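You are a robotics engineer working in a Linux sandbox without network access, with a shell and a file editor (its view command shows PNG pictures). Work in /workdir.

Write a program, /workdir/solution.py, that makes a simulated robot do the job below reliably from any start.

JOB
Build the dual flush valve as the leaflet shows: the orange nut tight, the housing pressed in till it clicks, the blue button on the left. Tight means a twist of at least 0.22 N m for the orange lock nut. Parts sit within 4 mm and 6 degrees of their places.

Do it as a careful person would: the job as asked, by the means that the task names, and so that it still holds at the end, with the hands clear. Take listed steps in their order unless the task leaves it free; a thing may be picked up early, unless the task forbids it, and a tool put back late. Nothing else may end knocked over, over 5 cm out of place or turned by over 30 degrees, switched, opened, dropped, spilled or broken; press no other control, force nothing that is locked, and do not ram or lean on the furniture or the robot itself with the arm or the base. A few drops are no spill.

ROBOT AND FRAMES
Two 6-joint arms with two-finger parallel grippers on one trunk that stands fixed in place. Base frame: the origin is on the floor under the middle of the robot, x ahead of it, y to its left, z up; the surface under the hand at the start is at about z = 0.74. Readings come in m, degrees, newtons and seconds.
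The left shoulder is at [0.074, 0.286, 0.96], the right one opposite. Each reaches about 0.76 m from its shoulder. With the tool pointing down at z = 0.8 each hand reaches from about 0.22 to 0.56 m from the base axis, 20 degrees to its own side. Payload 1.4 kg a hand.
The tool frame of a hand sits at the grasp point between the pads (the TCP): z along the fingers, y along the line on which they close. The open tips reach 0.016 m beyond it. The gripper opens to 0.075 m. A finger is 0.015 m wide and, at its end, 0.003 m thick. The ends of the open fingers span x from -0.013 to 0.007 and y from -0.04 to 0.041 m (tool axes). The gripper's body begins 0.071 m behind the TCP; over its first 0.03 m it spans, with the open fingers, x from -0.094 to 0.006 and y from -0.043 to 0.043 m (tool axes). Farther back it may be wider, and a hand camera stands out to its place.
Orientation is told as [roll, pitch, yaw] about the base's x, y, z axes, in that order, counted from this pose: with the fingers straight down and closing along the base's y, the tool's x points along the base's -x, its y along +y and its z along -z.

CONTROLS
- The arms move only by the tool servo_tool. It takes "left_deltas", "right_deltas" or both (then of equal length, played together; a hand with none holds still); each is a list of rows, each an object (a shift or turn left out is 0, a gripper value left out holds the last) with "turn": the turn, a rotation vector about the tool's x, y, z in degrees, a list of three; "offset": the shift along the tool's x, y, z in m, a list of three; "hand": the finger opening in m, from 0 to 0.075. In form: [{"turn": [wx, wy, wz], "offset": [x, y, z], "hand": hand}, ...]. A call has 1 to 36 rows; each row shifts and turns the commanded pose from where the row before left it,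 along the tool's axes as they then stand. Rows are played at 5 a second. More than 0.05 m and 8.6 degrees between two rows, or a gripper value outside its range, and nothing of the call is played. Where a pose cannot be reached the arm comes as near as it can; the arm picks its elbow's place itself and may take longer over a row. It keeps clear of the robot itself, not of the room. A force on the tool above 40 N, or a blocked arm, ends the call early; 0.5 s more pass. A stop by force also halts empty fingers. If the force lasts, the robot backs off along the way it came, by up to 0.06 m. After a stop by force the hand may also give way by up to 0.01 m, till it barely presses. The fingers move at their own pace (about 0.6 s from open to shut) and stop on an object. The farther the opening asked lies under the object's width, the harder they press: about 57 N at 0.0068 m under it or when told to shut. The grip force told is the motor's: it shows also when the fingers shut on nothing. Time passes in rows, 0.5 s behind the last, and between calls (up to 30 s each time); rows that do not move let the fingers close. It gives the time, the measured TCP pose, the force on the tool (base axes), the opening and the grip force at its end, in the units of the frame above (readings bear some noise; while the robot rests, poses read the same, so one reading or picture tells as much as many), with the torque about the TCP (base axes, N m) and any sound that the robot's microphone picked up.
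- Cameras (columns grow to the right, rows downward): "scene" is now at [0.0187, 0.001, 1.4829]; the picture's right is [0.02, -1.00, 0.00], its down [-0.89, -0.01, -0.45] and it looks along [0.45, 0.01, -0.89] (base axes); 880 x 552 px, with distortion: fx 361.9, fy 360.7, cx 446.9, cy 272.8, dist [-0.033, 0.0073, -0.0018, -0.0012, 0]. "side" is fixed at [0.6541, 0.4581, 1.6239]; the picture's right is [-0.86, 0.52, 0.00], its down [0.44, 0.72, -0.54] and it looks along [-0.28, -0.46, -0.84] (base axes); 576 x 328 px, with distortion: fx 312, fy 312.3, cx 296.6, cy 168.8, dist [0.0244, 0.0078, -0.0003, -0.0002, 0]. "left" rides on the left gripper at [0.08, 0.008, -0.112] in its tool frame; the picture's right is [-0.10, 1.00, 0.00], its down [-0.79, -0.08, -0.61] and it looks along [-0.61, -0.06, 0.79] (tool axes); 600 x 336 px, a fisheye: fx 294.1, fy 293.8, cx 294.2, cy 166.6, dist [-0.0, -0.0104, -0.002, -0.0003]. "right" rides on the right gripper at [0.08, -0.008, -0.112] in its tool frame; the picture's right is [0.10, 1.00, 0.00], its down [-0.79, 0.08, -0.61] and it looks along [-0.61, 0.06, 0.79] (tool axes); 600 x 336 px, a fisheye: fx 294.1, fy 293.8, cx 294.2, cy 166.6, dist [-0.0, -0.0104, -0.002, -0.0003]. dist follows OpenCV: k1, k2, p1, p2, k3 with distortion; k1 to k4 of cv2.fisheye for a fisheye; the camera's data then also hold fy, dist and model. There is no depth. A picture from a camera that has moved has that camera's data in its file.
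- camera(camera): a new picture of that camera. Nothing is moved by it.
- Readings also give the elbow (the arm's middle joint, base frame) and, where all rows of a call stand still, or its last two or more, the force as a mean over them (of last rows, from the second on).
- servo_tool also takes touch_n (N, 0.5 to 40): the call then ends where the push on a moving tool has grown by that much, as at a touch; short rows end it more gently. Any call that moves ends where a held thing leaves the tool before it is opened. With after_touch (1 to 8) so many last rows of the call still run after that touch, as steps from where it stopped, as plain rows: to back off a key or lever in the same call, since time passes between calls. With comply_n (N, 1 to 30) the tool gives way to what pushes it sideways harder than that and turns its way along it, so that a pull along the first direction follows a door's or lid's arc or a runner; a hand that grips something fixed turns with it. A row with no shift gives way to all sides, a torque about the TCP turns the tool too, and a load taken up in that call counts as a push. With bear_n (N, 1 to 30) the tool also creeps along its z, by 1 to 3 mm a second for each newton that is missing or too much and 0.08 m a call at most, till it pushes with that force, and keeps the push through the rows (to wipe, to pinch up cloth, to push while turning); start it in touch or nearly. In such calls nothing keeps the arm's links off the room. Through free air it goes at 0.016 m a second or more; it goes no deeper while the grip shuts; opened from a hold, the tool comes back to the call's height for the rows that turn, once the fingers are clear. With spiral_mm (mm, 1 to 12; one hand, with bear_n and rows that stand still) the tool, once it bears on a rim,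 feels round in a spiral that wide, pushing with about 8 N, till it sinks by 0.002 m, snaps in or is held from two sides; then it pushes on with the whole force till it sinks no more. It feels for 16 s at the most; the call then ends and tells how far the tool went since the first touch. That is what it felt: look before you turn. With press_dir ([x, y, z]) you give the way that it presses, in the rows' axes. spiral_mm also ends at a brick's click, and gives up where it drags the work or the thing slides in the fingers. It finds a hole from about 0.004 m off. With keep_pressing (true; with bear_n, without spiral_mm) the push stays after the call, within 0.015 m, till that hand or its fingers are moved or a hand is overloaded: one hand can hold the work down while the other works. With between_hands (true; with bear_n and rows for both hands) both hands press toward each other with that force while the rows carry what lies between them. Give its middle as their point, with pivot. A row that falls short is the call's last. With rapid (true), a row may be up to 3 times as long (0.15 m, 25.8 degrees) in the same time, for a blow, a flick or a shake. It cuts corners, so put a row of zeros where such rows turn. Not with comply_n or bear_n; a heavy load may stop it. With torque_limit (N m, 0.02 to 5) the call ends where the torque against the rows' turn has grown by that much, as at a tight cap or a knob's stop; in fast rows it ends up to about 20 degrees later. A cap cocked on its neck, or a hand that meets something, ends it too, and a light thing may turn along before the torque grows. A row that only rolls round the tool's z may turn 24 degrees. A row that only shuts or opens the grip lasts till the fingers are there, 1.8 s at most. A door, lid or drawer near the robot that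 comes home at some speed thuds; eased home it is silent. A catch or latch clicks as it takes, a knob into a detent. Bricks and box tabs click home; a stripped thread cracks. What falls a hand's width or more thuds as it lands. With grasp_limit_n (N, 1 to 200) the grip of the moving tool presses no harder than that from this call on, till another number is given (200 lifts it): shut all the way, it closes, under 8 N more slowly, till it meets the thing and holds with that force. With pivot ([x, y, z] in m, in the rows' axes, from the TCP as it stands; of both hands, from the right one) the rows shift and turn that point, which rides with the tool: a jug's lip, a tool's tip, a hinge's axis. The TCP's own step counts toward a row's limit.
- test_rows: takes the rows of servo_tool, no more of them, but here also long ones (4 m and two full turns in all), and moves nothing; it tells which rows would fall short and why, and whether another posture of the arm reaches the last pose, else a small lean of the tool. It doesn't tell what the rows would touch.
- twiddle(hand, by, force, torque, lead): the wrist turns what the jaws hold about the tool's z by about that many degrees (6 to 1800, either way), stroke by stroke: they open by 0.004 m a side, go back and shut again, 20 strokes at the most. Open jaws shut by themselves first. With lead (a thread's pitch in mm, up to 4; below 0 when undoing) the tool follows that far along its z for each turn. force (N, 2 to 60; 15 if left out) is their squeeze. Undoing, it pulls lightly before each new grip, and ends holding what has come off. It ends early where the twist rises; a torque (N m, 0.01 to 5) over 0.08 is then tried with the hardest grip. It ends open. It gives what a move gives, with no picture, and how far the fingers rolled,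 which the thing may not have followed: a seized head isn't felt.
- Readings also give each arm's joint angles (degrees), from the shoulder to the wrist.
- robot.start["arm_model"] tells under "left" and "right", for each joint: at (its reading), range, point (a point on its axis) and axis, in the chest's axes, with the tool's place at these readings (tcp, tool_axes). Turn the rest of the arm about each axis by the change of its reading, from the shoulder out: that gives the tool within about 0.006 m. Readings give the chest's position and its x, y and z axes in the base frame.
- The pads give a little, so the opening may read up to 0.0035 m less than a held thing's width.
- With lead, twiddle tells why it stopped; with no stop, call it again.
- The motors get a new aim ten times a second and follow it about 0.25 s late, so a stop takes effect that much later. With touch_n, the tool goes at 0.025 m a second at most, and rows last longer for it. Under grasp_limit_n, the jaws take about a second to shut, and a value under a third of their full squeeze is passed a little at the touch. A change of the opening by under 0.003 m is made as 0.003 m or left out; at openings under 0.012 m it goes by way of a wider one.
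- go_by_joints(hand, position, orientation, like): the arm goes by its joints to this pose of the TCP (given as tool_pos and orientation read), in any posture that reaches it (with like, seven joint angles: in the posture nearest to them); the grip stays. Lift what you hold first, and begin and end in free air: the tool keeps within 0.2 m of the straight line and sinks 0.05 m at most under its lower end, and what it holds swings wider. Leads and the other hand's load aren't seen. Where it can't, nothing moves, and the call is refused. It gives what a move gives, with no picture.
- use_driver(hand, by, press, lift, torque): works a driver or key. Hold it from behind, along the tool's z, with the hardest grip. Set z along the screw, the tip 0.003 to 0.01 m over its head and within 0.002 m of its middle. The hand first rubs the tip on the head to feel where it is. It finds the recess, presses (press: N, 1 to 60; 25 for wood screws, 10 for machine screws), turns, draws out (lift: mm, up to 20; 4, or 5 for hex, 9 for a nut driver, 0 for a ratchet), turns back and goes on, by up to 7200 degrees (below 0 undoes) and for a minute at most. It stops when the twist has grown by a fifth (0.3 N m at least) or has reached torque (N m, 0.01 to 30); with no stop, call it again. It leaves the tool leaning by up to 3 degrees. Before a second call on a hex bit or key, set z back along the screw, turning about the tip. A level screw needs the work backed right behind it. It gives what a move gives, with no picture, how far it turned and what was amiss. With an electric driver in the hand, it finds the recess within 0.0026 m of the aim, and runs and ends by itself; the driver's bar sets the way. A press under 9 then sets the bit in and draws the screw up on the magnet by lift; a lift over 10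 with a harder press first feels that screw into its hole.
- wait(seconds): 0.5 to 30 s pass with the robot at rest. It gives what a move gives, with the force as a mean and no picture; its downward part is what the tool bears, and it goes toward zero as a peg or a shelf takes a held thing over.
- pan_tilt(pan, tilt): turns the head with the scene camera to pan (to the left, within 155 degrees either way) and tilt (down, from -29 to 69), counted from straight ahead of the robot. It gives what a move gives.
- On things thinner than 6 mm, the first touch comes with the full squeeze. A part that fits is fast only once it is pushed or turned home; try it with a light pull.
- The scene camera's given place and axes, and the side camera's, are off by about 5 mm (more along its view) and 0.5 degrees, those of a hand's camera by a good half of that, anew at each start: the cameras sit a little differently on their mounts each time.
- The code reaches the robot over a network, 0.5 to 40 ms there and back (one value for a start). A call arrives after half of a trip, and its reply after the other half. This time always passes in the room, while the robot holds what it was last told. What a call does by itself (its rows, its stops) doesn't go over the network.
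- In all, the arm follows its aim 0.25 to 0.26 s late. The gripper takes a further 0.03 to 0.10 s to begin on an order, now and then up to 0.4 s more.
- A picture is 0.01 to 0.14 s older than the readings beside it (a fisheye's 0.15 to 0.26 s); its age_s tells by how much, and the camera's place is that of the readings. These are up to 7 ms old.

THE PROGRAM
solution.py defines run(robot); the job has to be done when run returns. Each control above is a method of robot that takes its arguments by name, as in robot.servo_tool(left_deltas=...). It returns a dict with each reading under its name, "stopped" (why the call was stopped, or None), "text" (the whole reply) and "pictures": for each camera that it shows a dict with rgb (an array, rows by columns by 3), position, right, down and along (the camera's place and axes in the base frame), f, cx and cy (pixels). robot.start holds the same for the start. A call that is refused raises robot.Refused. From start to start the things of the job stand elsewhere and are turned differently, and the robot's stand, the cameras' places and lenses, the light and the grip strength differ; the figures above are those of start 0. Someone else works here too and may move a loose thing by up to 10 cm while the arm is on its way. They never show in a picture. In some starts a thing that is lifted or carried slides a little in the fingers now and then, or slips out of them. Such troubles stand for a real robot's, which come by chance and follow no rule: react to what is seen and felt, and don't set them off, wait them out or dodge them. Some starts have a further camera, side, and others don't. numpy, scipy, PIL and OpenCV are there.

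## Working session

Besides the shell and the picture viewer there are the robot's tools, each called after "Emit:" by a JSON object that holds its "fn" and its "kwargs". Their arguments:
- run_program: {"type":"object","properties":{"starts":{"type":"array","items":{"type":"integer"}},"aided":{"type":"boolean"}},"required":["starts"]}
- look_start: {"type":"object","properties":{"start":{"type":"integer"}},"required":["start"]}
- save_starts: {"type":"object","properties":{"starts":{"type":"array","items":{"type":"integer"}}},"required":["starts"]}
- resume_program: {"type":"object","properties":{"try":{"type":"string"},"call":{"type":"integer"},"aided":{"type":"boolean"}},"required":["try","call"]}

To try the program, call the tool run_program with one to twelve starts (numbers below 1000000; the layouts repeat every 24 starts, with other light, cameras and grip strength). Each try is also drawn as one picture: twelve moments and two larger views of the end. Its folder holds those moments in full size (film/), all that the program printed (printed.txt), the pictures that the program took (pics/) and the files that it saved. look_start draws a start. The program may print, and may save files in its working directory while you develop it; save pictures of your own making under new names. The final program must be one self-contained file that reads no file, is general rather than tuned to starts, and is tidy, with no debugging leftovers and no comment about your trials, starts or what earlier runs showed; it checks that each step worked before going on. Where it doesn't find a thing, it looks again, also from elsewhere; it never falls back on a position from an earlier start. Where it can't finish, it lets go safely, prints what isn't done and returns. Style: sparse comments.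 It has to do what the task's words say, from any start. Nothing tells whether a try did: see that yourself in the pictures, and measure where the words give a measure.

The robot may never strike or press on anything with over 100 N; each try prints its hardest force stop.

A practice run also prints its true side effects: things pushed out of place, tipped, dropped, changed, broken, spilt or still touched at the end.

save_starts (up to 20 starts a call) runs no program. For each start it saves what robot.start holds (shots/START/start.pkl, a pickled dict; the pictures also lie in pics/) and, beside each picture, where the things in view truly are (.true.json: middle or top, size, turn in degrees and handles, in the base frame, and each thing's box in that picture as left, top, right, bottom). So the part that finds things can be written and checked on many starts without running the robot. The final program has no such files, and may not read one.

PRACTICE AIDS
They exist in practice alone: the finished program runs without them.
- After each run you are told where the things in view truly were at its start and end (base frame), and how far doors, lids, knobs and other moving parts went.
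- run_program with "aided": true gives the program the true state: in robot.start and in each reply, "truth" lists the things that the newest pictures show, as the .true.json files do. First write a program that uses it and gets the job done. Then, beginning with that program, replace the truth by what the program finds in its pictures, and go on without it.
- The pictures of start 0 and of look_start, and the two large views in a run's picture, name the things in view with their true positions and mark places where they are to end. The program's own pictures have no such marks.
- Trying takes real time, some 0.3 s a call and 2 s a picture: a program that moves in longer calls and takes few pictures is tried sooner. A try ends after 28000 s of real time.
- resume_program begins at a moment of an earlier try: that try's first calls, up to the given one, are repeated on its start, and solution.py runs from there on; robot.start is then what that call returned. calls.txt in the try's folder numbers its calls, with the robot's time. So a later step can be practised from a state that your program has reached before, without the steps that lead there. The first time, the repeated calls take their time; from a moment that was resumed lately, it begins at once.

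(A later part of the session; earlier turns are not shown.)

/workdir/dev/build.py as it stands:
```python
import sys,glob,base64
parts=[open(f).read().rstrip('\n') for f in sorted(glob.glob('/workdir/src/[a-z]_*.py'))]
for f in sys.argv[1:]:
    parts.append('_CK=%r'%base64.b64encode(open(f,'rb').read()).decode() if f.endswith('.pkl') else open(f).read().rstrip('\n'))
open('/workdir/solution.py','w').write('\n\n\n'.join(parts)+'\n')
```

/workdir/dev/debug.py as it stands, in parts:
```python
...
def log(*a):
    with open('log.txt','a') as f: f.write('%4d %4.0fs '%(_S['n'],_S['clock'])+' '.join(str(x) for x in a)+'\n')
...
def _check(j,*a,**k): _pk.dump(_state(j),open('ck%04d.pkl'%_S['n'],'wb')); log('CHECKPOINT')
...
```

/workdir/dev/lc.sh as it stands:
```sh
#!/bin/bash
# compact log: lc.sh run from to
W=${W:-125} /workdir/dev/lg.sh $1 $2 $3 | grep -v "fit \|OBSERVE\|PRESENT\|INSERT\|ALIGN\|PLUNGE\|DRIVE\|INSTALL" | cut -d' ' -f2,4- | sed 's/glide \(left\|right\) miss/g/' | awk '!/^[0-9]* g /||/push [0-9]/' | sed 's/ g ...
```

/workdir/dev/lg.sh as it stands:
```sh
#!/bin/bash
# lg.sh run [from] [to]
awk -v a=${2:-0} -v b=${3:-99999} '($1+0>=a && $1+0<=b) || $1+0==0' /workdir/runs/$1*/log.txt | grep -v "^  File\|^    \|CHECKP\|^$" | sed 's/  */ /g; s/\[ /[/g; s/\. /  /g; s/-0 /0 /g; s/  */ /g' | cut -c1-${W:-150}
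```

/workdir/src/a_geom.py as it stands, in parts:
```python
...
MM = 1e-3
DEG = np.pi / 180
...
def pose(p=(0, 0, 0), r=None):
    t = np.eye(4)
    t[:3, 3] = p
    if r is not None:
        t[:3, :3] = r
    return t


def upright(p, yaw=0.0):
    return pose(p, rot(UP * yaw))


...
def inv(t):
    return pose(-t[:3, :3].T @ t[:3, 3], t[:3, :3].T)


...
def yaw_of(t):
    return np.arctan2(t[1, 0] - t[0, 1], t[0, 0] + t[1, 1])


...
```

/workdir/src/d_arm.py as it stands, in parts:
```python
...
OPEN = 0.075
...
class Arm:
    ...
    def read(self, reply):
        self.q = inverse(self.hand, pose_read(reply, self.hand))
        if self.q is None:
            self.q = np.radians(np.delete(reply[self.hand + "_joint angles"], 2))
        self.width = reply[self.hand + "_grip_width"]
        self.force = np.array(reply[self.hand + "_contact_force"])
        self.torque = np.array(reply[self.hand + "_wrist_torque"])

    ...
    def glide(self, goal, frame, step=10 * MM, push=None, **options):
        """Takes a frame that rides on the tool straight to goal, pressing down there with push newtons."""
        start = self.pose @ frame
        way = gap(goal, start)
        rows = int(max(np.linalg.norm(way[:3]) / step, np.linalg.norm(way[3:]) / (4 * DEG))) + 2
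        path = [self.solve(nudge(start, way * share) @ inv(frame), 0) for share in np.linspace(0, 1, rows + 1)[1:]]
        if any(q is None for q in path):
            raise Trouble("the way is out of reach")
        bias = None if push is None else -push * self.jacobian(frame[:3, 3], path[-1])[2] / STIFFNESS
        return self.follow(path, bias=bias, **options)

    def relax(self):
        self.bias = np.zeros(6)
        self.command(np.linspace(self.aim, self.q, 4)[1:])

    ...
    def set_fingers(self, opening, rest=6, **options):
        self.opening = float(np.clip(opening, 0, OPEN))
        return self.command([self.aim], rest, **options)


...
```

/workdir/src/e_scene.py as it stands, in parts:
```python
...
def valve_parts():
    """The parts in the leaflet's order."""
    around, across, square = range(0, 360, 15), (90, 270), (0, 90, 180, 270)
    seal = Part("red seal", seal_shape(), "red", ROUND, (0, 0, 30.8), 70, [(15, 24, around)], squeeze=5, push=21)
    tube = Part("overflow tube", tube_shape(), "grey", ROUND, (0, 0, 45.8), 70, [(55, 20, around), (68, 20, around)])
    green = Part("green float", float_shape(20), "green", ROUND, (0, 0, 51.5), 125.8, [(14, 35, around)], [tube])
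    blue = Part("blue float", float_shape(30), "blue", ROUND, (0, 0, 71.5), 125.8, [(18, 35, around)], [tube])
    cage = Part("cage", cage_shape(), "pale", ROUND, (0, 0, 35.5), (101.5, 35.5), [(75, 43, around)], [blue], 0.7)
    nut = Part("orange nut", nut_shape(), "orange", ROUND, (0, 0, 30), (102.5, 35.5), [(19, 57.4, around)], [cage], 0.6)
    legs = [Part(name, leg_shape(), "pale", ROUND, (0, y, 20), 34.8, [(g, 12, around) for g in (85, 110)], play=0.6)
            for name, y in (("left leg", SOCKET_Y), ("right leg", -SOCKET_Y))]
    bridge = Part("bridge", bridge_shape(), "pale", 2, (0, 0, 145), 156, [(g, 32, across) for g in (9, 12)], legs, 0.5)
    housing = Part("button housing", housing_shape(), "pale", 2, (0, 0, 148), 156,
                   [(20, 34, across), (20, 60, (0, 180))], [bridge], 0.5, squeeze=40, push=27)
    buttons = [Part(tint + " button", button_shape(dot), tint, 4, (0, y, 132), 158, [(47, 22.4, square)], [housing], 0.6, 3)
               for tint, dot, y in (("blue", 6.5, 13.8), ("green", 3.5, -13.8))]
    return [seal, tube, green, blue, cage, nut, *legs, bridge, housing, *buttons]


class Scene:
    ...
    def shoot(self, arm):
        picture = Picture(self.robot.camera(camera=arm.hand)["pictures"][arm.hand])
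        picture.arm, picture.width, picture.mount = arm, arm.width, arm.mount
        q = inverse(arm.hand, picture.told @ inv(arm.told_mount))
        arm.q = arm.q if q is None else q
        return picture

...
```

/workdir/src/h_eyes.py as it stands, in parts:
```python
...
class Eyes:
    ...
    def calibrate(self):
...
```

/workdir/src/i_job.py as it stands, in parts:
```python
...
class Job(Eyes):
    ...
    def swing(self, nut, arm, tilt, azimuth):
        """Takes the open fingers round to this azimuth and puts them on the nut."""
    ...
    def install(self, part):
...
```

View /workdir/view/a.png

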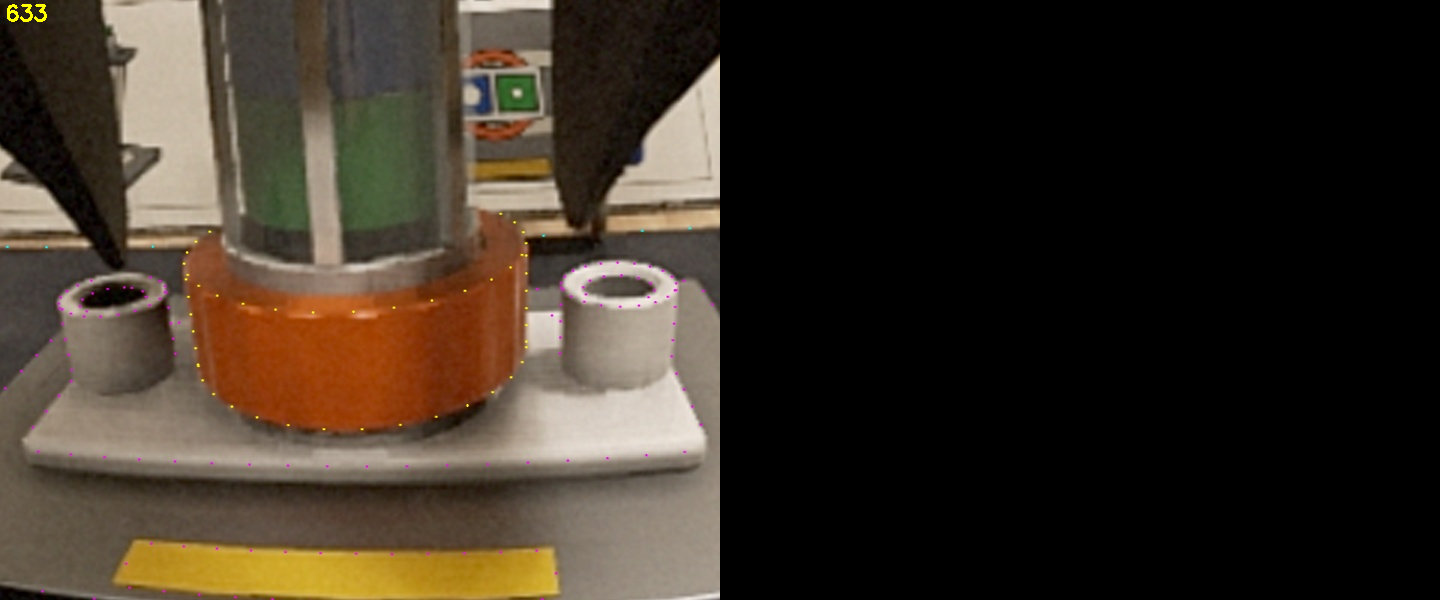

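```bash
cd /workdir && cat > dev/m4.py <<'E'
def _yaw(job,arm):
    job.scene.shoot(arm); return [t['yaw'] for t in _S['truth'] if 'nut' in t['name'] or 'outlet' in t['name']]
def _main(job):
    nut=job.parts[5]; sc=job.scene; arm=job.arms[0]
    for squeeze,angle in ((10,80),(10,40),(18,40),(30,40),(200,40)):
        job.swing(nut,arm,40*DEG,-35*DEG); _check(job)
        r=arm.set_fingers(0,10,grasp_limit_n=squeeze); frame=inv(arm.pose)@nut.pose; out=[]
        for turn in np.arange(10 if angle>50 else 5,angle+1,10 if angle>50 else 5):
            arm.glide(nut.pose@upright((0,0,0),-turn*DEG),frame,push=0,rest=2)
            out.append('%.0f:%.2f'%(-yaw_of(inv(nut.pose)@arm.pose@frame)/DEG,arm.torque[2]))
        log('TWISTS',squeeze,r['left_grasp_force'],' '.join(out),_yaw(job,arm))
        arm.relax(); arm.set_fingers(OPEN)
E
python dev/build.py dev/debug.py dev/m4.py runs/018_start9/ck0634.pkl
```

```text
(no output)
```

Emit:
{"fn": "resume_program", "kwargs": {"try": "018_start9", "call": 634, "aided": true}}

```text
start 9: the program ran to its end; ended at 1369 s after 86 calls; force stops 0; side effects: none; picture: runs/019_start9/film.png
truly, at the start (base frame, m): red valve seal middle [0.316, -0.092, 0.756], turned -19.0 degrees; overflow tube middle [0.261, -0.18, 0.789], turned -58.0 degrees; green valve float middle [0.267, 0.128, 0.759], turned -102.0 degrees; blue valve float middle [0.294, 0.067, 0.764], turned -100.0 degrees; float cage middle [0.381, 0.256, 0.79], turned -118.0 degrees; bridge leg middle [0.475, -0.31, 0.817], turned -90.0 degrees; bridge leg middle [0.475, -0.37, 0.817], turned -90.0 degrees; valve bridge middle [0.418, -0.265, 0.754], turned 81.0 degrees; blue push button middle [0.528, -0.131, 0.773], turned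 94.0 degrees; green push button middle [0.528, -0.201, 0.773], turned 147.0 degrees; orange lock nut middle [0.479, 0.236, 0.758], turned 139.0 degrees; button housing middle [0.395, -0.383, 0.761], turned -13.0 degrees; flush valve outlet middle [0.41, -0.07, 0.784], turned -90.0 degrees; black work board middle [0.39, -0.07, 0.757], turned -90.0 degrees; valve leaflet middle [0.666, 0.021, 0.873], turned -87.0 degrees
truly, at the end (base frame, m): red valve seal middle [0.403, -0.061, 0.787], turned -25.0 degrees; overflow tube middle [0.403, -0.06, 0.835], turned -65.0 degrees; green valve float middle [0.403, -0.061, 0.811], turned -139.0 degrees; blue valve float middle [0.403, -0.06, 0.836], turned -137.0 degrees; float cage middle [0.403, -0.06, 0.826], turned 161.0 degrees; bridge leg middle [0.475, -0.31, 0.817], turned -90.0 degrees; bridge leg middle [0.475, -0.37, 0.817], turned -90.0 degrees; valve bridge middle [0.418, -0.265, 0.754], turned 81.0 degrees; blue push button middle [0.528, -0.131, 0.773], turned 94.0 degrees; green push button middle [0.528, -0.201, 0.773], turned 147.0 degrees; orange lock nut middle [0.404, -0.061, 0.782], turned 80.0 degrees; button housing middle [0.395, -0.383, 0.761], turned -13.0 degrees; flush valve outlet middle [0.404, -0.061, 0.784], turned -106.0 degrees; black work board middle [0.39, -0.07, 0.757], turned -90.0 degrees; valve leaflet middle [0.666, 0.021, 0.873], turned -87.0 degrees
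```

```bash
cd /workdir && W=200 dev/lc.sh 019 404 950 | grep  "TWIS\|orange nut .*T \|SWEEP \|REPLY\|TROU\|END\|Err"
```

```text
639 orange nut [-0.1 -0.1 24.8 0 0 0 ] T [0 0 34.] tilt 0 yaw -74.0 err [-0.1 -0.1 0.3]
652 TWISTS 10 12.5 9:0.15 19:0.15 29:0.14 39:0.16 49:0.13 59:0.18 69:0.10 80:0.13 [-152.0, -90.0]
657 orange nut [-0.2 -0.2 24.4 0 0 0 ] T [0 0 34.] tilt 0 yaw -152.0 err [-0.2 -0.2 -0.1]
669 TWISTS 10 7.1 4:0.16 9:0.12 14:0.14 19:0.13 24:0.14 29:0.16 35:0.15 39:0.14 [169.0, -90.0]
674 orange nut [-0.2 -0.1 24.2 0 0 0 ] T [0 0 34.] tilt 0 yaw 169.0 err [-0.2 -0.1 -0.3]
685 TWISTS 18 15.9 4:0.16 9:0.13 14:0.12 19:0.13 24:0.20 29:0.14 34:0.13 39:0.16 [130.0, -90.0]
690 orange nut [-0.2 0 24 0 0 0 ] T [0 0 33.] tilt 0 yaw 130.0 err [-0.2 0 0.5]
702 TWISTS 30 28.2 4:0.12 9:0.14 14:0.16 19:0.16 23:0.35 28:0.50 32:0.68 37:0.90 [99.0, -90.0]
707 orange nut [-0.2 0 23.9 0 0 0 ] T [0 0 33.] tilt 0 yaw 99.0 err [-0.2 0 0.4]
718 TWISTS 200 55.5 1:1.00 5:1.08 10:1.10 16:0.73 20:1.01 25:1.07 30:1.14 35:1.13 [80.0, -106.0]
720 END real 461s
```

```bash
cd /workdir && sed -n '/def present/,$p' src/i_job.py
```

```text
    def present(self, part):
        """Carries the held part over its guides, and gives the turn of it that suits the arm."""
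        arm, mouth = part.parent, self.scene.mouth(part)
        depth = part.entry - part.seat[2, 3] - part.drop
        options = ranked(arm, [spin @ inv(part.local) for spin in spins(part, raised(mouth, -depth))])
        tool = best_fit(Space(self.scene, arm, False), options, arm.width, arm.width + GIVE_GAP + 2 * MM, depth + HOVER)[1]
        if tool is None:
            raise Trouble("the %s cannot be set in as it is held" % part.name)
        spin = inv(raised(mouth, -depth)) @ tool @ part.local
        over = raised(tool, depth + HOVER)
        self.park(arm.other)
        self.go(arm, arm.solve(over))
        self.observe(arm, part, [tool, raised(tool, depth), over], mouth @ spin)
        return spin

    def align(self, part, spin, gate):
        """Brings the part just over its guides, on the line along which the shoulder alone will lower it."""
        arm = part.parent
        weights = within(part.play, 2.0, 3.0 if part.height < 35 * MM and part.symmetry == ROUND else 1.8, 20 if part.symmetry == ROUND else 0.6)
        for looks in range(9):
            self.watch(part, self.arms)
            down = arm.jacobian(part.local[:3, 3])[:3, 1]
            weights[:2, 2] = -down[:2] / down[2] * weights[0, 0]
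            goal = pose(down / down[2] * 5 * MM) @ self.scene.course(part, gate) @ spin
            above = part.pose[2, 3] - goal[2, 3]
            if arm.miss(goal, part.local, weights) < 1 + 0.1 * looks:
                break
            if above > 6 * MM:
                arm.glide(raised(goal, 1 * MM if above < 25 * MM else 14 * MM), part.local)
            if above < 25 * MM:
                arm.settle(goal, part.local, 1.25 * weights)

    def plunge(self, part, gate):
        """Lowers the part into the mouth of its guides by the shoulder alone, so that no other joint jerks."""
        arm = part.parent
        for _ in range(2):
            sink = (part.level - gate + 5 * MM) / -arm.jacobian(part.local[:3, 3])[2, 1]
            if sink > 0.25 * DEG:
                aims = np.tile(arm.aim, (4, 1))
                aims[:, 1] = max(arm.aim[1], arm.q[1] + arm.lags[1, 1]) + np.linspace(0, sink, 4)
                arm.command(aims)

    def drive(self, part, spin, floor, hardest):
        """Slides the part down its guides to this height, pushing harder while it sticks."""
        arm, push, step = part.parent, 0, 10 * MM
        while part.level > floor + 0.5 * MM and push <= hardest:
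            before = part.level
            step = min(step, before - floor + 1.5 * MM)
            arm.glide(self.scene.course(part, before - step) @ spin, part.local, 4 * MM, push, rest=2)
            push, step = (push, 10 * MM) if before - part.level > 0.35 * step else (push + 3, 4 * MM)
        arm.relax()

    def thread(self, part, spin, gate, floor):
        """Takes the part through a gate and on toward floor."""
        for _ in range(5):
            self.align(part, spin, gate)
            self.plunge(part, gate)
            self.drive(part, spin, floor, part.push)
            self.watch(part, self.arms)
            if part.level < max(gate - 2.5 * MM, floor + 1.5 * MM):
                return
            part.parent.glide(self.scene.course(part, gate + 8 * MM) @ spin, part.local)
        raise Trouble("the %s does not go in" % part.name)

    def insert(self, part):
        spin = self.present(part)
        for gate, floor in zip(part.gates, np.r_[part.gates[1:] + 7 * MM, part.seat[2, 3] + part.drop]):
            self.thread(part, spin, gate, floor)

    def release(self, part):
        arm, tool = part.parent, part.parent.pose
        seated = upright((*part.pose[:2, 3], part.pose[2, 3]), yaw_of(part.pose))
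        arm.set_fingers(max(arm.width, part.grips[0][1] * MM) + GIVE_GAP + 2 * MM)
        arm.held = None
        part.attach(self.scene.outlet, seated)
        arm.glide(raised(tool, min(part.entry - part.seat[2, 3] + HOVER, 100 * MM)), HERE)
        self.look(self.arms, {part: spread(part.pose, (1, 1, 4, 2, 2, 2), part.pose[:3, 3])})

    def sweep(self, nut):
        """Arm, tilt and the first and last azimuth of the longest stroke with which the nut can be turned."""
        plans, azimuths = [], np.radians(np.arange(150, -151, -10))
        for arm, tilt in product(self.arms, np.radians([40, 46, 52])):
            space, run = Space(self.scene, arm, False, {nut: None}), []
            for azimuth in azimuths:
                tool = nut_hold(nut, azimuth, tilt)
                q = arm.solve(tool, 8 * DEG)
                free = q is not None and awkward(q) < 1.2 and min(space.clearance(q, w, False) for w in (NUT_WIDTH, OPEN)) > 1.5 * MM
                run = (run + [(azimuth, awkward(q))])[-13:] if free else []
                if len(run) > 3:
                    plans.append((np.mean(run, axis=0)[1] - 0.2 * len(run), arm, tilt, run[0][0], azimuth))
        if not plans:
            raise Trouble("there is no room to turn the nut")
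        return min(plans, key=lambda plan: plan[0])[1:]

    def swing(self, nut, arm, tilt, azimuth):
        """Takes the open fingers round to this azimuth and puts them on the nut."""
        if np.linalg.norm(arm.pose[:2, 3] - nut.pose[:2, 3]) < 25 * MM:
            arm.glide(raised(arm.pose, 8 * MM), HERE, rest=1)
            arm.glide(raised(nut_hold(nut, azimuth, tilt), 8 * MM) @ CONTACT, CONTACT)
        else:
            self.park(arm.other)
            self.go(arm, arm.solve(raised(nut_hold(nut, azimuth, tilt), 100 * MM)))
            self.look([arm])
            arm.glide(raised(nut_hold(nut, azimuth, tilt), 8 * MM), HERE)
        self.look([arm], {nut: spread(nut.pose, (0.2, 0.2, 1.5, 0, 0, 0), nut.pose[:3, 3])})
        arm.glide(nut_hold(nut, azimuth, tilt), HERE)
        arm.settle(nut_hold(nut, azimuth, tilt) @ CONTACT, CONTACT, within(2, 1.2, 3, 8), 6)

    def stroke(self, nut, arm, angle, squeeze):
        """Turns the nut clockwise, with a grip that slips before the thread could strip; gives the twists met."""
        arm.set_fingers(0, 8, grasp_limit_n=squeeze)
        frame, twists = inv(arm.pose) @ nut.pose, []
        steps = int(np.ceil(angle / (25 * DEG)))
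        for turn in np.linspace(0, angle, steps + 1)[1:]:
            arm.glide(nut.pose @ upright((0, 0, 0), -turn), frame, push=2, rest=2)
            twists.append(arm.torque[2])
        arm.relax()
        arm.set_fingers(OPEN)
        return twists

    def install(self, part):
        self.locate(part)
        goal = raised(self.scene.outlet.pose @ part.seat, part.drop)
        _, arm, tool, width = plan_grasp(self.scene, part, [goal], part.entry - part.seat[2, 3] + HOVER)
        if arm is None:
            raise Trouble("no grasp")
        self.pick(part, arm, tool, width)
        self.insert(part)
        self.release(part)


def nut_hold(nut, azimuth, tilt):
    """The tool's pose on the nut's rim, with the fingertips above the sockets."""
    return pose((*nut.pose[:2, 3], BOARD_Z + max(nut.level + 16 * MM, 47 * MM)), attitude(azimuth, tilt)) @ inv(CONTACT)


def steady(part, hold, tool):
    """The tool's pose for this hold on the part, leaving out any turn of a round part about its axis."""
    if part.symmetry != ROUND:
        return part.pose @ hold
    return part.pose @ upright((0, 0, 0), yaw_of(inv(part.pose) @ tool @ inv(hold))) @ hold


def run(robot):
    job = Job(robot)
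    job.calibrate()
    for part in job.parts:
        job.install(part)
```

```bash
cd /workdir && python - <<'E'
p='src/d_arm.py'; s=open(p).read()
s=s.replace("np.linalg.norm(way[3:]) / (4 * DEG))) + 2","np.linalg.norm(way[3:]) / (6 * DEG))) + 2")
open(p,'w').write(s)
p='src/e_scene.py'; s=open(p).read()
s=s.replace("(0, 0, 30), (102.5, 35.5),","(0, 0, 35.5), (102.5, 35.5),").replace("(0, y, 132), 158,","(0, y, 132), (158, 146),")
open(p,'w').write(s)
E
cat > dev/m5.py <<'E'
_drive=Job.drive
Job.drive=lambda j,p,s,floor,h:_drive(j,p,s,floor-(6*MM if floor<p.seat[2,3]+p.drop+MM and 'button'!=p.name[-6:] else 0),h)
def _set(p,seat,*gates):
    p.seat[2,3]=seat; p.gates=np.array(gates); p.entry=gates[0]
def _main(job):
    if not _CK: job.calibrate()
    P=job.parts
    for part in P[6:]:
        if part.parent is job.scene.outlet: continue
        if part is P[8]: z=(P[6].level+P[7].level)/2; _set(part,z+125.3*MM,z+136*MM)
        if part is P[9]: z=P[8].level; _set(part,z+3*MM,z+11*MM)
        if part in P[10:]: z=P[9].level; _set(part,z-16*MM,z+10*MM,z-2*MM)
        job.install(part)
        if _S['n']>520: break
E
python dev/build.py dev/debug.py dev/m5.py
```

```text
(no output)
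```

Emit:
{"fn": "run_program", "kwargs": {"starts": [9,1,4,12], "aided": true}}

```text
start 9: the program ran to its end; ended at 519 s after 288 calls; force stops 0; side effects: valve half is still touched; picture: runs/020_start9/film.png
truly, at the start (base frame, m): red valve seal middle [0.316, -0.092, 0.756], turned -19.0 degrees; overflow tube middle [0.261, -0.18, 0.789], turned -58.0 degrees; green valve float middle [0.267, 0.128, 0.759], turned -102.0 degrees; blue valve float middle [0.294, 0.067, 0.764], turned -100.0 degrees; float cage middle [0.381, 0.256, 0.79], turned -118.0 degrees; bridge leg middle [0.475, -0.31, 0.817], turned -90.0 degrees; bridge leg middle [0.475, -0.37, 0.817], turned -90.0 degrees; valve bridge middle [0.418, -0.265, 0.754], turned 81.0 degrees; blue push button middle [0.528, -0.131, 0.773], turned 94.0 degrees; green push button middle [0.528, -0.201, 0.773], turned 147.0 degrees; orange lock nut middle [0.479, 0.236, 0.758], turned 139.0 degrees; button housing middle [0.395, -0.383, 0.761], turned -13.0 degrees; flush valve outlet middle [0.41, -0.07, 0.784], turned -90.0 degrees; black work board middle [0.39, -0.07, 0.757], turned -90.0 degrees; valve leaflet middle [0.666, 0.021, 0.873], turned -87.0 degrees
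truly, at the end (base frame, m): red valve seal middle [0.316, -0.092, 0.756], turned -19.0 degrees; overflow tube middle [0.261, -0.18, 0.789], turned -58.0 degrees; green valve float middle [0.267, 0.128, 0.759], turned -102.0 degrees; blue valve float middle [0.294, 0.067, 0.764], turned -100.0 degrees; float cage middle [0.381, 0.256, 0.79], turned -118.0 degrees; bridge leg middle [0.41, -0.025, 0.836], turned -45.0 degrees; bridge leg middle [0.41, -0.115, 0.836], turned -45.0 degrees; valve bridge middle [0.41, -0.07, 0.895], turned 90.0 degrees; blue push button middle [0.411, -0.056, 0.903], turned 89.0 degrees; green push button middle [0.526, -0.202, 0.883], turned 148.0 degrees; orange lock nut middle [0.479, 0.236, 0.758], turned 139.0 degrees; button housing middle [0.41, -0.07, 0.905], turned 89.0 degrees; flush valve outlet middle [0.41, -0.07, 0.784], turned -90.0 degrees; black work board middle [0.39, -0.07, 0.757], turned -90.0 degrees; valve leaflet middle [0.666, 0.021, 0.873], turned -87.0 degrees
in g
    r=f(self,*a,**k)
  File "solution.py", line 1706, in g
    r=f(self,*a,**k)
  File "solution.py", line 1597, in insert
    spin = self.present(part)
  File "solution.py", line 1706, in g
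    r=f(self,*a,**k)
  File "solution.py", line 1539, in present
    raise Trouble("the %s cannot be set in as it is held" % part.name)
<run_path>.Trouble: the green button cannot be set in as it is held

start 1: the program ran to its end; ended at 908 s after 656 calls; force stops 0; side effects: valve bridge is still touched; picture: runs/020_start1/film.png
truly, at the start (base frame, m): red valve seal middle [0.308, 0.068, 0.756], turned 22.0 degrees; overflow tube middle [0.353, 0.353, 0.789], turned -34.0 degrees; green valve float middle [0.478, 0.384, 0.759], turned 19.0 degrees; blue valve float middle [0.245, 0.148, 0.764], turned 178.0 degrees; float cage middle [0.373, 0.254, 0.79], turned 97.0 degrees; bridge leg middle [0.475, -0.21, 0.817], turned -90.0 degrees; bridge leg middle [0.475, -0.27, 0.817], turned -90.0 degrees; valve bridge middle [0.277, -0.103, 0.754], turned -68.0 degrees; blue push button middle [0.491, -0.101, 0.773], turned -179.0 degrees; green push button middle [0.525, -0.278, 0.773], turned -26.0 degrees; orange lock nut middle [0.469, 0.268, 0.758], turned 124.0 degrees; button housing middle [0.405, -0.343, 0.761], turned -72.0 degrees; flush valve outlet middle [0.41, 0.03, 0.784], turned -90.0 degrees; black work board middle [0.39, 0.03, 0.757], turned -90.0 degrees; valve leaflet middle [0.68, 0.113, 0.873], turned -94.0 degrees
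truly, at the end (base frame, m): red valve seal middle [0.308, 0.068, 0.756], turned 22.0 degrees; overflow tube middle [0.353, 0.353, 0.789], turned -34.0 degrees; green valve float middle [0.478, 0.384, 0.759], turned 19.0 degrees; blue valve float middle [0.245, 0.148, 0.764], turned 178.0 degrees; float cage middle [0.373, 0.254, 0.79], turned 98.0 degrees; bridge leg middle [0.408, 0.075, 0.836], turned -59.0 degrees; bridge leg middle [0.411, -0.018, 0.836], turned -44.0 degrees; valve bridge middle [0.422, 0.026, 0.892], turned -99.0 degrees; blue push button middle [0.491, -0.101, 0.773], turned -179.0 degrees; green push button middle [0.525, -0.278, 0.773], turned -26.0 degrees; orange lock nut middle [0.469, 0.268, 0.758], turned 124.0 degrees; button housing middle [0.405, -0.343, 0.761], turned -72.0 degrees; flush valve outlet middle [0.41, 0.03, 0.784], turned -90.0 degrees; black work board middle [0.39, 0.03, 0.757], turned -90.0 degrees; valve leaflet middle [0.68, 0.113, 0.873], turned -94.0 degrees
elf.thread(part, spin, gate, floor)
    ~~~~~~~~~~~^^^^^^^^^^^^^^^^^^^^^^^^^
  File "solution.py", line 1706, in g
    r=f(self,*a,**k)
  File "solution.py", line 1590, in thread
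    self.watch(part, self.arms)
    ~~~~~~~~~~^^^^^^^^^^^^^^^^^
  File "solution.py", line 1506, in watch
    raise Trouble("the %s is not in the fingers" % part.name)
<run_path>.Trouble: the bridge is not in the fingers

start 4: the program ran to its end; ended at 216 s after 97 calls; force stops 0; side effects: valve leg1 is still touched; picture: runs/020_start4/film.png
truly, at the start (base frame, m): red valve seal middle [0.378, -0.078, 0.756], turned -54.0 degrees; overflow tube middle [0.409, 0.145, 0.789], turned 104.0 degrees; green valve float middle [0.612, 0.227, 0.759], turned 170.0 degrees; blue valve float middle [0.476, 0.044, 0.764], turned -78.0 degrees; float cage middle [0.41, 0.263, 0.79], turned 2.0 degrees; bridge leg middle [0.575, -0.31, 0.817], turned -90.0 degrees; bridge leg middle [0.575, -0.37, 0.817], turned -90.0 degrees; valve bridge middle [0.482, -0.417, 0.754], turned -147.0 degrees; blue push button middle [0.462, -0.189, 0.773], turned 73.0 degrees; green push button middle [0.618, -0.256, 0.773], turned 11.0 degrees; orange lock nut middle [0.535, 0.226, 0.758], turned 77.0 degrees; button housing middle [0.361, -0.306, 0.761], turned 64.0 degrees; flush valve outlet middle [0.51, -0.07, 0.784], turned -90.0 degrees; black work board middle [0.49, -0.07, 0.757], turned -90.0 degrees
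truly, at the end (base frame, m): red valve seal middle [0.378, -0.078, 0.756], turned -54.0 degrees; overflow tube middle [0.409, 0.145, 0.789], turned 104.0 degrees; green valve float middle [0.612, 0.227, 0.759], turned 170.0 degrees; blue valve float middle [0.476, 0.044, 0.764], turned -78.0 degrees; float cage middle [0.41, 0.263, 0.79], turned 2.0 degrees; bridge leg middle [0.51, -0.025, 0.836], turned -60.0 degrees; bridge leg middle [0.575, -0.37, 0.817], turned -90.0 degrees; valve bridge middle [0.482, -0.417, 0.754], turned -147.0 degrees; blue push button middle [0.462, -0.189, 0.773], turned 73.0 degrees; green push button middle [0.618, -0.256, 0.773], turned 11.0 degrees; orange lock nut middle [0.535, 0.226, 0.758], turned 77.0 degrees; button housing middle [0.361, -0.306, 0.761], turned 64.0 degrees; flush valve outlet middle [0.51, -0.07, 0.784], turned -90.0 degrees; black work board middle [0.49, -0.07, 0.757], turned -90.0 degrees; valve leaflet middle [0.777, -0.044, 0.873], turned -93.0 degrees
~~~~~~^^^^^^^^^^^^^^^^^^^^^^^^
  File "solution.py", line 1706, in g
    r=f(self,*a,**k)
  File "solution.py", line 1495, in pick
    arm.glide(raised(tool, lift), HERE)
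    ~~~~~~~~~^^^^^^^^^^^^^^^^^^^^^^^^^^
  File "solution.py", line 1706, in g
    r=f(self,*a,**k)
  File "solution.py", line 730, in glide
    raise Trouble("the way is out of reach")
<run_path>.Trouble: the way is out of reach

start 12: the program ran to its end; ended at 591 s after 362 calls; force stops 0; side effects: valve full is still touched; picture: runs/020_start12/film.png
truly, at the start (base frame, m): red valve seal middle [0.373, -0.076, 0.756], turned -84.0 degrees; overflow tube middle [0.307, -0.11, 0.789], turned 131.0 degrees; green valve float middle [0.34, 0.081, 0.759], turned 161.0 degrees; blue valve float middle [0.519, 0.317, 0.764], turned -155.0 degrees; float cage middle [0.572, 0.006, 0.79], turned 32.0 degrees; bridge leg middle [0.525, -0.21, 0.817], turned -90.0 degrees; bridge leg middle [0.525, -0.27, 0.817], turned -90.0 degrees; valve bridge middle [0.443, -0.261, 0.754], turned -108.0 degrees; blue push button middle [0.483, -0.093, 0.773], turned -52.0 degrees; green push button middle [0.585, -0.112, 0.773], turned -46.0 degrees; orange lock nut middle [0.43, 0.23, 0.758], turned -61.0 degrees; button housing middle [0.415, -0.144, 0.761], turned 88.0 degrees; flush valve outlet middle [0.46, 0.03, 0.784], turned -90.0 degrees; black work board middle [0.44, 0.03, 0.757], turned -90.0 degrees
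truly, at the end (base frame, m): red valve seal middle [0.373, -0.076, 0.756], turned -84.0 degrees; overflow tube middle [0.307, -0.11, 0.789], turned 131.0 degrees; green valve float middle [0.34, 0.081, 0.759], turned 161.0 degrees; blue valve float middle [0.519, 0.317, 0.764], turned -155.0 degrees; float cage middle [0.572, 0.006, 0.79], turned 32.0 degrees; bridge leg middle [0.465, 0.076, 0.836], turned -57.0 degrees; bridge leg middle [0.464, -0.014, 0.836], turned -57.0 degrees; valve bridge middle [0.469, 0.032, 0.896], turned -91.0 degrees; blue push button middle [0.485, -0.093, 0.889], turned -53.0 degrees; green push button middle [0.585, -0.112, 0.773], turned -46.0 degrees; orange lock nut middle [0.43, 0.23, 0.758], turned -60.0 degrees; button housing middle [0.47, 0.032, 0.905], turned 89.0 degrees; flush valve outlet middle [0.46, 0.03, 0.784], turned -90.0 degrees; black work board middle [0.44, 0.03, 0.757], turned -90.0 degrees; valve leaflet middle [0.741, -0.086, 0.873], turned -83.0 degrees
 in g
    r=f(self,*a,**k)
  File "solution.py", line 1706, in g
    r=f(self,*a,**k)
  File "solution.py", line 1597, in insert
    spin = self.present(part)
  File "solution.py", line 1706, in g
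    r=f(self,*a,**k)
  File "solution.py", line 1539, in present
    raise Trouble("the %s cannot be set in as it is held" % part.name)
<run_path>.Trouble: the blue button cannot be set in as it is held
```

```bash
cd /workdir; for r in runs/020*; do echo $r; grep "END\|TROUBLE\|REPLY\|Error" $r/log.txt | cut -c1-200 | head -8; done
```

```text
runs/020_start1
 656  908s TROUBLE the bridge is not in the fingers
 656  908s END real 1261s
runs/020_start12
 335  541s REPLY None heard: snap
 362  590s TROUBLE the blue button cannot be set in as it is held
 362  590s END real 861s
runs/020_start4
  97  216s TROUBLE the way is out of reach
  97  216s END real 246s
runs/020_start9
 206  396s REPLY None heard: snap
 288  518s TROUBLE the green button cannot be set in as it is held
 288  518s END real 750s
```

```bash
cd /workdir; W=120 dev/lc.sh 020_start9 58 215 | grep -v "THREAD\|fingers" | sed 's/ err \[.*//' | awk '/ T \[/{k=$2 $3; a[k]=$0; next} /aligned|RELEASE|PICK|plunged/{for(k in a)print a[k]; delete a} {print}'
```

```text
63 settle 2 0.7 [0 -0.4 -0.7 -0.1 0 0.5]
65 left leg [0.5 46 38.1 0.4 0.4 45.6] T [1 47 105.] tilt 1 yaw -45.0
65 aligned [0.5 1 3.3 -0.4 0.4 0.6]
67 plunged [-2.1 44.7 24.4 1.3 1.2 45.3] F [-5.5 -3.8 0.4]
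68 g [-1 43.5 19.1 0.1 0.2 45 ] F [8.2 6.7 3.3] push 0
69 g [-1 43.4 18.3 0.1 0.2 45 ] F [4.4 4.1 8.4] push 0
70 g [-1.2 43.3 18 0.2 0.2 45 ] F [2 2.3 8.7] push 3
71 g [-1.3 43.3 17.5 0.3 0.2 45 ] F [0.7 1.1 10.6] push 6
72 g [-1.2 43.5 17 0.3 0.2 45 ] F [-0.6 -1.2 14.6] push 9
75 left leg [0.7 45.9 19.7 -0.6 -0.7 45.1] T [0 45 87.] tilt 0 yaw -45.0
75 RELEASE left leg
79 left leg [0.5 45.9 21.9 -0.5 -0.6 45.1] T [0 45 87.] tilt 0 yaw -45.0
79 PICK right leg right [[0.47 -0.37 0.84] az -15 t 10] 0.0120
88 settle 2 0.9 [-0.2 0.5 -0.9 0.2 -0.5 0.1]
108 settle 9 0.6 [0.5 0.2 0.7 0 -0.3 1.4]
111 settle 1 0.7 [0.7 0.1 0.9 0.4 -0.8 2.2]
113 right leg [2.7 -43.4 40.8 -0.9 -0.5 47.2] T [2 -43 108.] tilt 0 yaw -43.0
113 aligned [2.7 1.6 6 0.5 -0.9 2.2]
114 plunged [-0.7 -45.3 30.1 0.4 0.2 47.2] F [-2.4 -2.1 1.6]
115 g [0.1 -45.9 20.3 0 0.3 44.8] F [0.6 0.6 2.4] push 0
116 g [-0.7 -44.7 18.7 0 0 44.9] F [0.2 -0.9 7 ] push 0
117 g [-0.2 -46.1 18.6 0.1 0.1 44.9] F [-1.7 -1.6 6.5] push 3
118 g [-0.5 -45.6 18.4 0.1 0.1 45.1] F [-0.6 -1.2 10.8] push 6
119 g [-0.9 -45.3 18 0.1 0.1 45.2] F [1.1 1.1 15.3] push 9
122 right leg [0.4 -44.7 19.5 0.1 0.2 45.2] T [1 -44 87.] tilt 1 yaw -45.0
122 RELEASE right leg
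126 right leg [0.2 -44.9 18.3 -0.3 -0.2 45.2] T [0 -45 87.] tilt 0 yaw -45.0
126 PICK bridge right [[0.42 -0.27 0.77] az 80 t 10] 0.0320
143 settle 10 1.0 [0 -1.1 -1 -2.3 -0.3 -0.6]
155 settle 1 1.0 [0.3 0 -0.5 -0.1 0.2 -0.2]
157 right leg [0.3 -44.7 17.9 0 0.1 45.2] T [0 -45 87.] tilt 0 yaw -45.0
157 left leg [0.6 46.1 22 -0.2 -0.1 45.1] T [0 45 87.] tilt 0 yaw -45.0
153 bridge [-0.2 2.8 174.8 0.6 -0.3 -179.8] T [0 2 180.] tilt 1 yaw 90.0
133 bridge [8.1 -195.9 0.7 0 0 171 ] T [8 -195 5.] tilt 0 yaw 81.0
150 bridge [-0.5 -0.7 196 0.4 -0.1 179.7] T [-1 -1 200.] tilt 0 yaw 90.0
157 bridge [0.7 1 160.2 0.7 0.3 -179.8] T [1 1 165.] tilt 1 yaw 90.0
146 bridge [6.5 -194.7 111.9 0.7 -1.3 171.5] T [6 -194 116.] tilt 2 yaw 81.0
157 aligned [0.5 0.2 4.1 -0.2 0.7 0.2]
158 plunged [-0.7 -0.1 150.1 1.9 1.1 180 ] F [-2 -2.1 0.6]
159 g [0.2 0.1 141.6 0.1 0 180 ] F [8.1 4.9 2.5] push 0
160 g [0.3 -0.2 141.5 -0.1 -0.1 179.9] F [5.1 3 0.8] push 0
161 g [-0.6 0.3 140.2 0 0 180 ] F [-1.2 -2.3 6.3] push 3
162 g [-0.5 0.4 140.2 0 0 -179.9] F [1.8 0.3 8.7] push 3
163 g [-0.8 0.6 139.7 0 0 180 ] F [2.5 2.2 12.7] push 6
166 right leg [0.5 -44.6 17.9 -0.1 0.4 45.2] T [0 -44 87.] tilt 0 yaw -45.0
166 left leg [0.5 46.2 22 -0.3 0.4 45.1] T [0 46 87.] tilt 0 yaw -45.0
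166 bridge [0.5 0.2 141.6 0.2 -0.1 179.9] T [0 0 147.] tilt 2 yaw 90.0
166 RELEASE bridge
170 bridge [0.7 -0.2 141.3 0.8 -0.1 179.7] T [0 0 146.] tilt 0 yaw 90.0
170 PICK button housing right [[0.4 -0.39 0.78] az -13 t 10] 0.0340
178 settle 1 0.5 [-0.5 -0.3 -0.3 0 0 -0.4]
194 settle 4 0.9 [0.3 -0.2 0.3 0 0 -0.3]
197 settle 1 0.9 [0.1 -0.3 0.2 0.8 1.1 -0.2]
199 button housing [1.2 0.8 157.4 1.5 -0.6 179.3] T [1 1 169.] tilt 1 yaw 89.0
199 bridge [0.4 0 141.2 1.4 0.2 179.4] T [0 0 146.] tilt 0 yaw 90.0
196 bridge [0.6 0 141.2 1.4 0.1 179.4] T [0 0 146.] tilt 0 yaw 90.0
189 bridge [0.8 -0.1 141.2 1.3 0.1 179.8] T [0 0 146.] tilt 0 yaw 90.0
186 bridge [0.9 -0.2 141.2 1 0 179.8] T [0 0 146.] tilt 0 yaw 90.0
199 aligned [0.5 0.8 5 0.6 1.5 -0.1]
201 plunged [0.3 0.1 149.8 2.4 0.1 179.3] F [-2.9 -3.9 3.1]
202 g [2.5 2.2 150.4 -1.1 -0.9 179.3] F [7.2 4.5 4.4] push 0
203 g [1.4 1.9 149.9 -0.3 -0.3 179.4] F [-5.5 -4.4 0.9] push 3
204 g [2.5 2.7 148.9 -0.5 -0.4 179.4] F [2.9 0.8 11.5] push 6
205 g [3.1 3.1 148.3 -0.6 -0.6 179.4] F [-2.1 -0.9 12.6] push 9
206 REPLY None heard: snap
206 g [-1.3 -2.4 141.3 0.5 0.7 179.4] F [-0.9 0 13.8] push 12
207 g [-1.8 -2.7 141 0.6 0.6 179.3] F [1.2 1.7 17.4] push 12
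208 g [-2.7 -2.5 140.5 0.5 0.5 179.5] F [1.9 1.1 20.5] push 15
209 g [-2.8 -2.7 140 0.6 0.6 179.4] F [-2.8 -1.5 22.2] push 18
210 g [-4 -4.4 138.2 0.8 0.7 179.4] F [2.9 2.5 26.4] push 21
213 bridge [0.1 -0.4 140.7 1 0.1 178.8] T [-1 -2 147.] tilt 3 yaw 89.0
213 button housing [-1.5 -2.1 144.1 0.5 -1.2 179.1] T [-2 -2 156.] tilt 3 yaw 88.0
213 RELEASE button housing
the button cannot be set in as it is held
```

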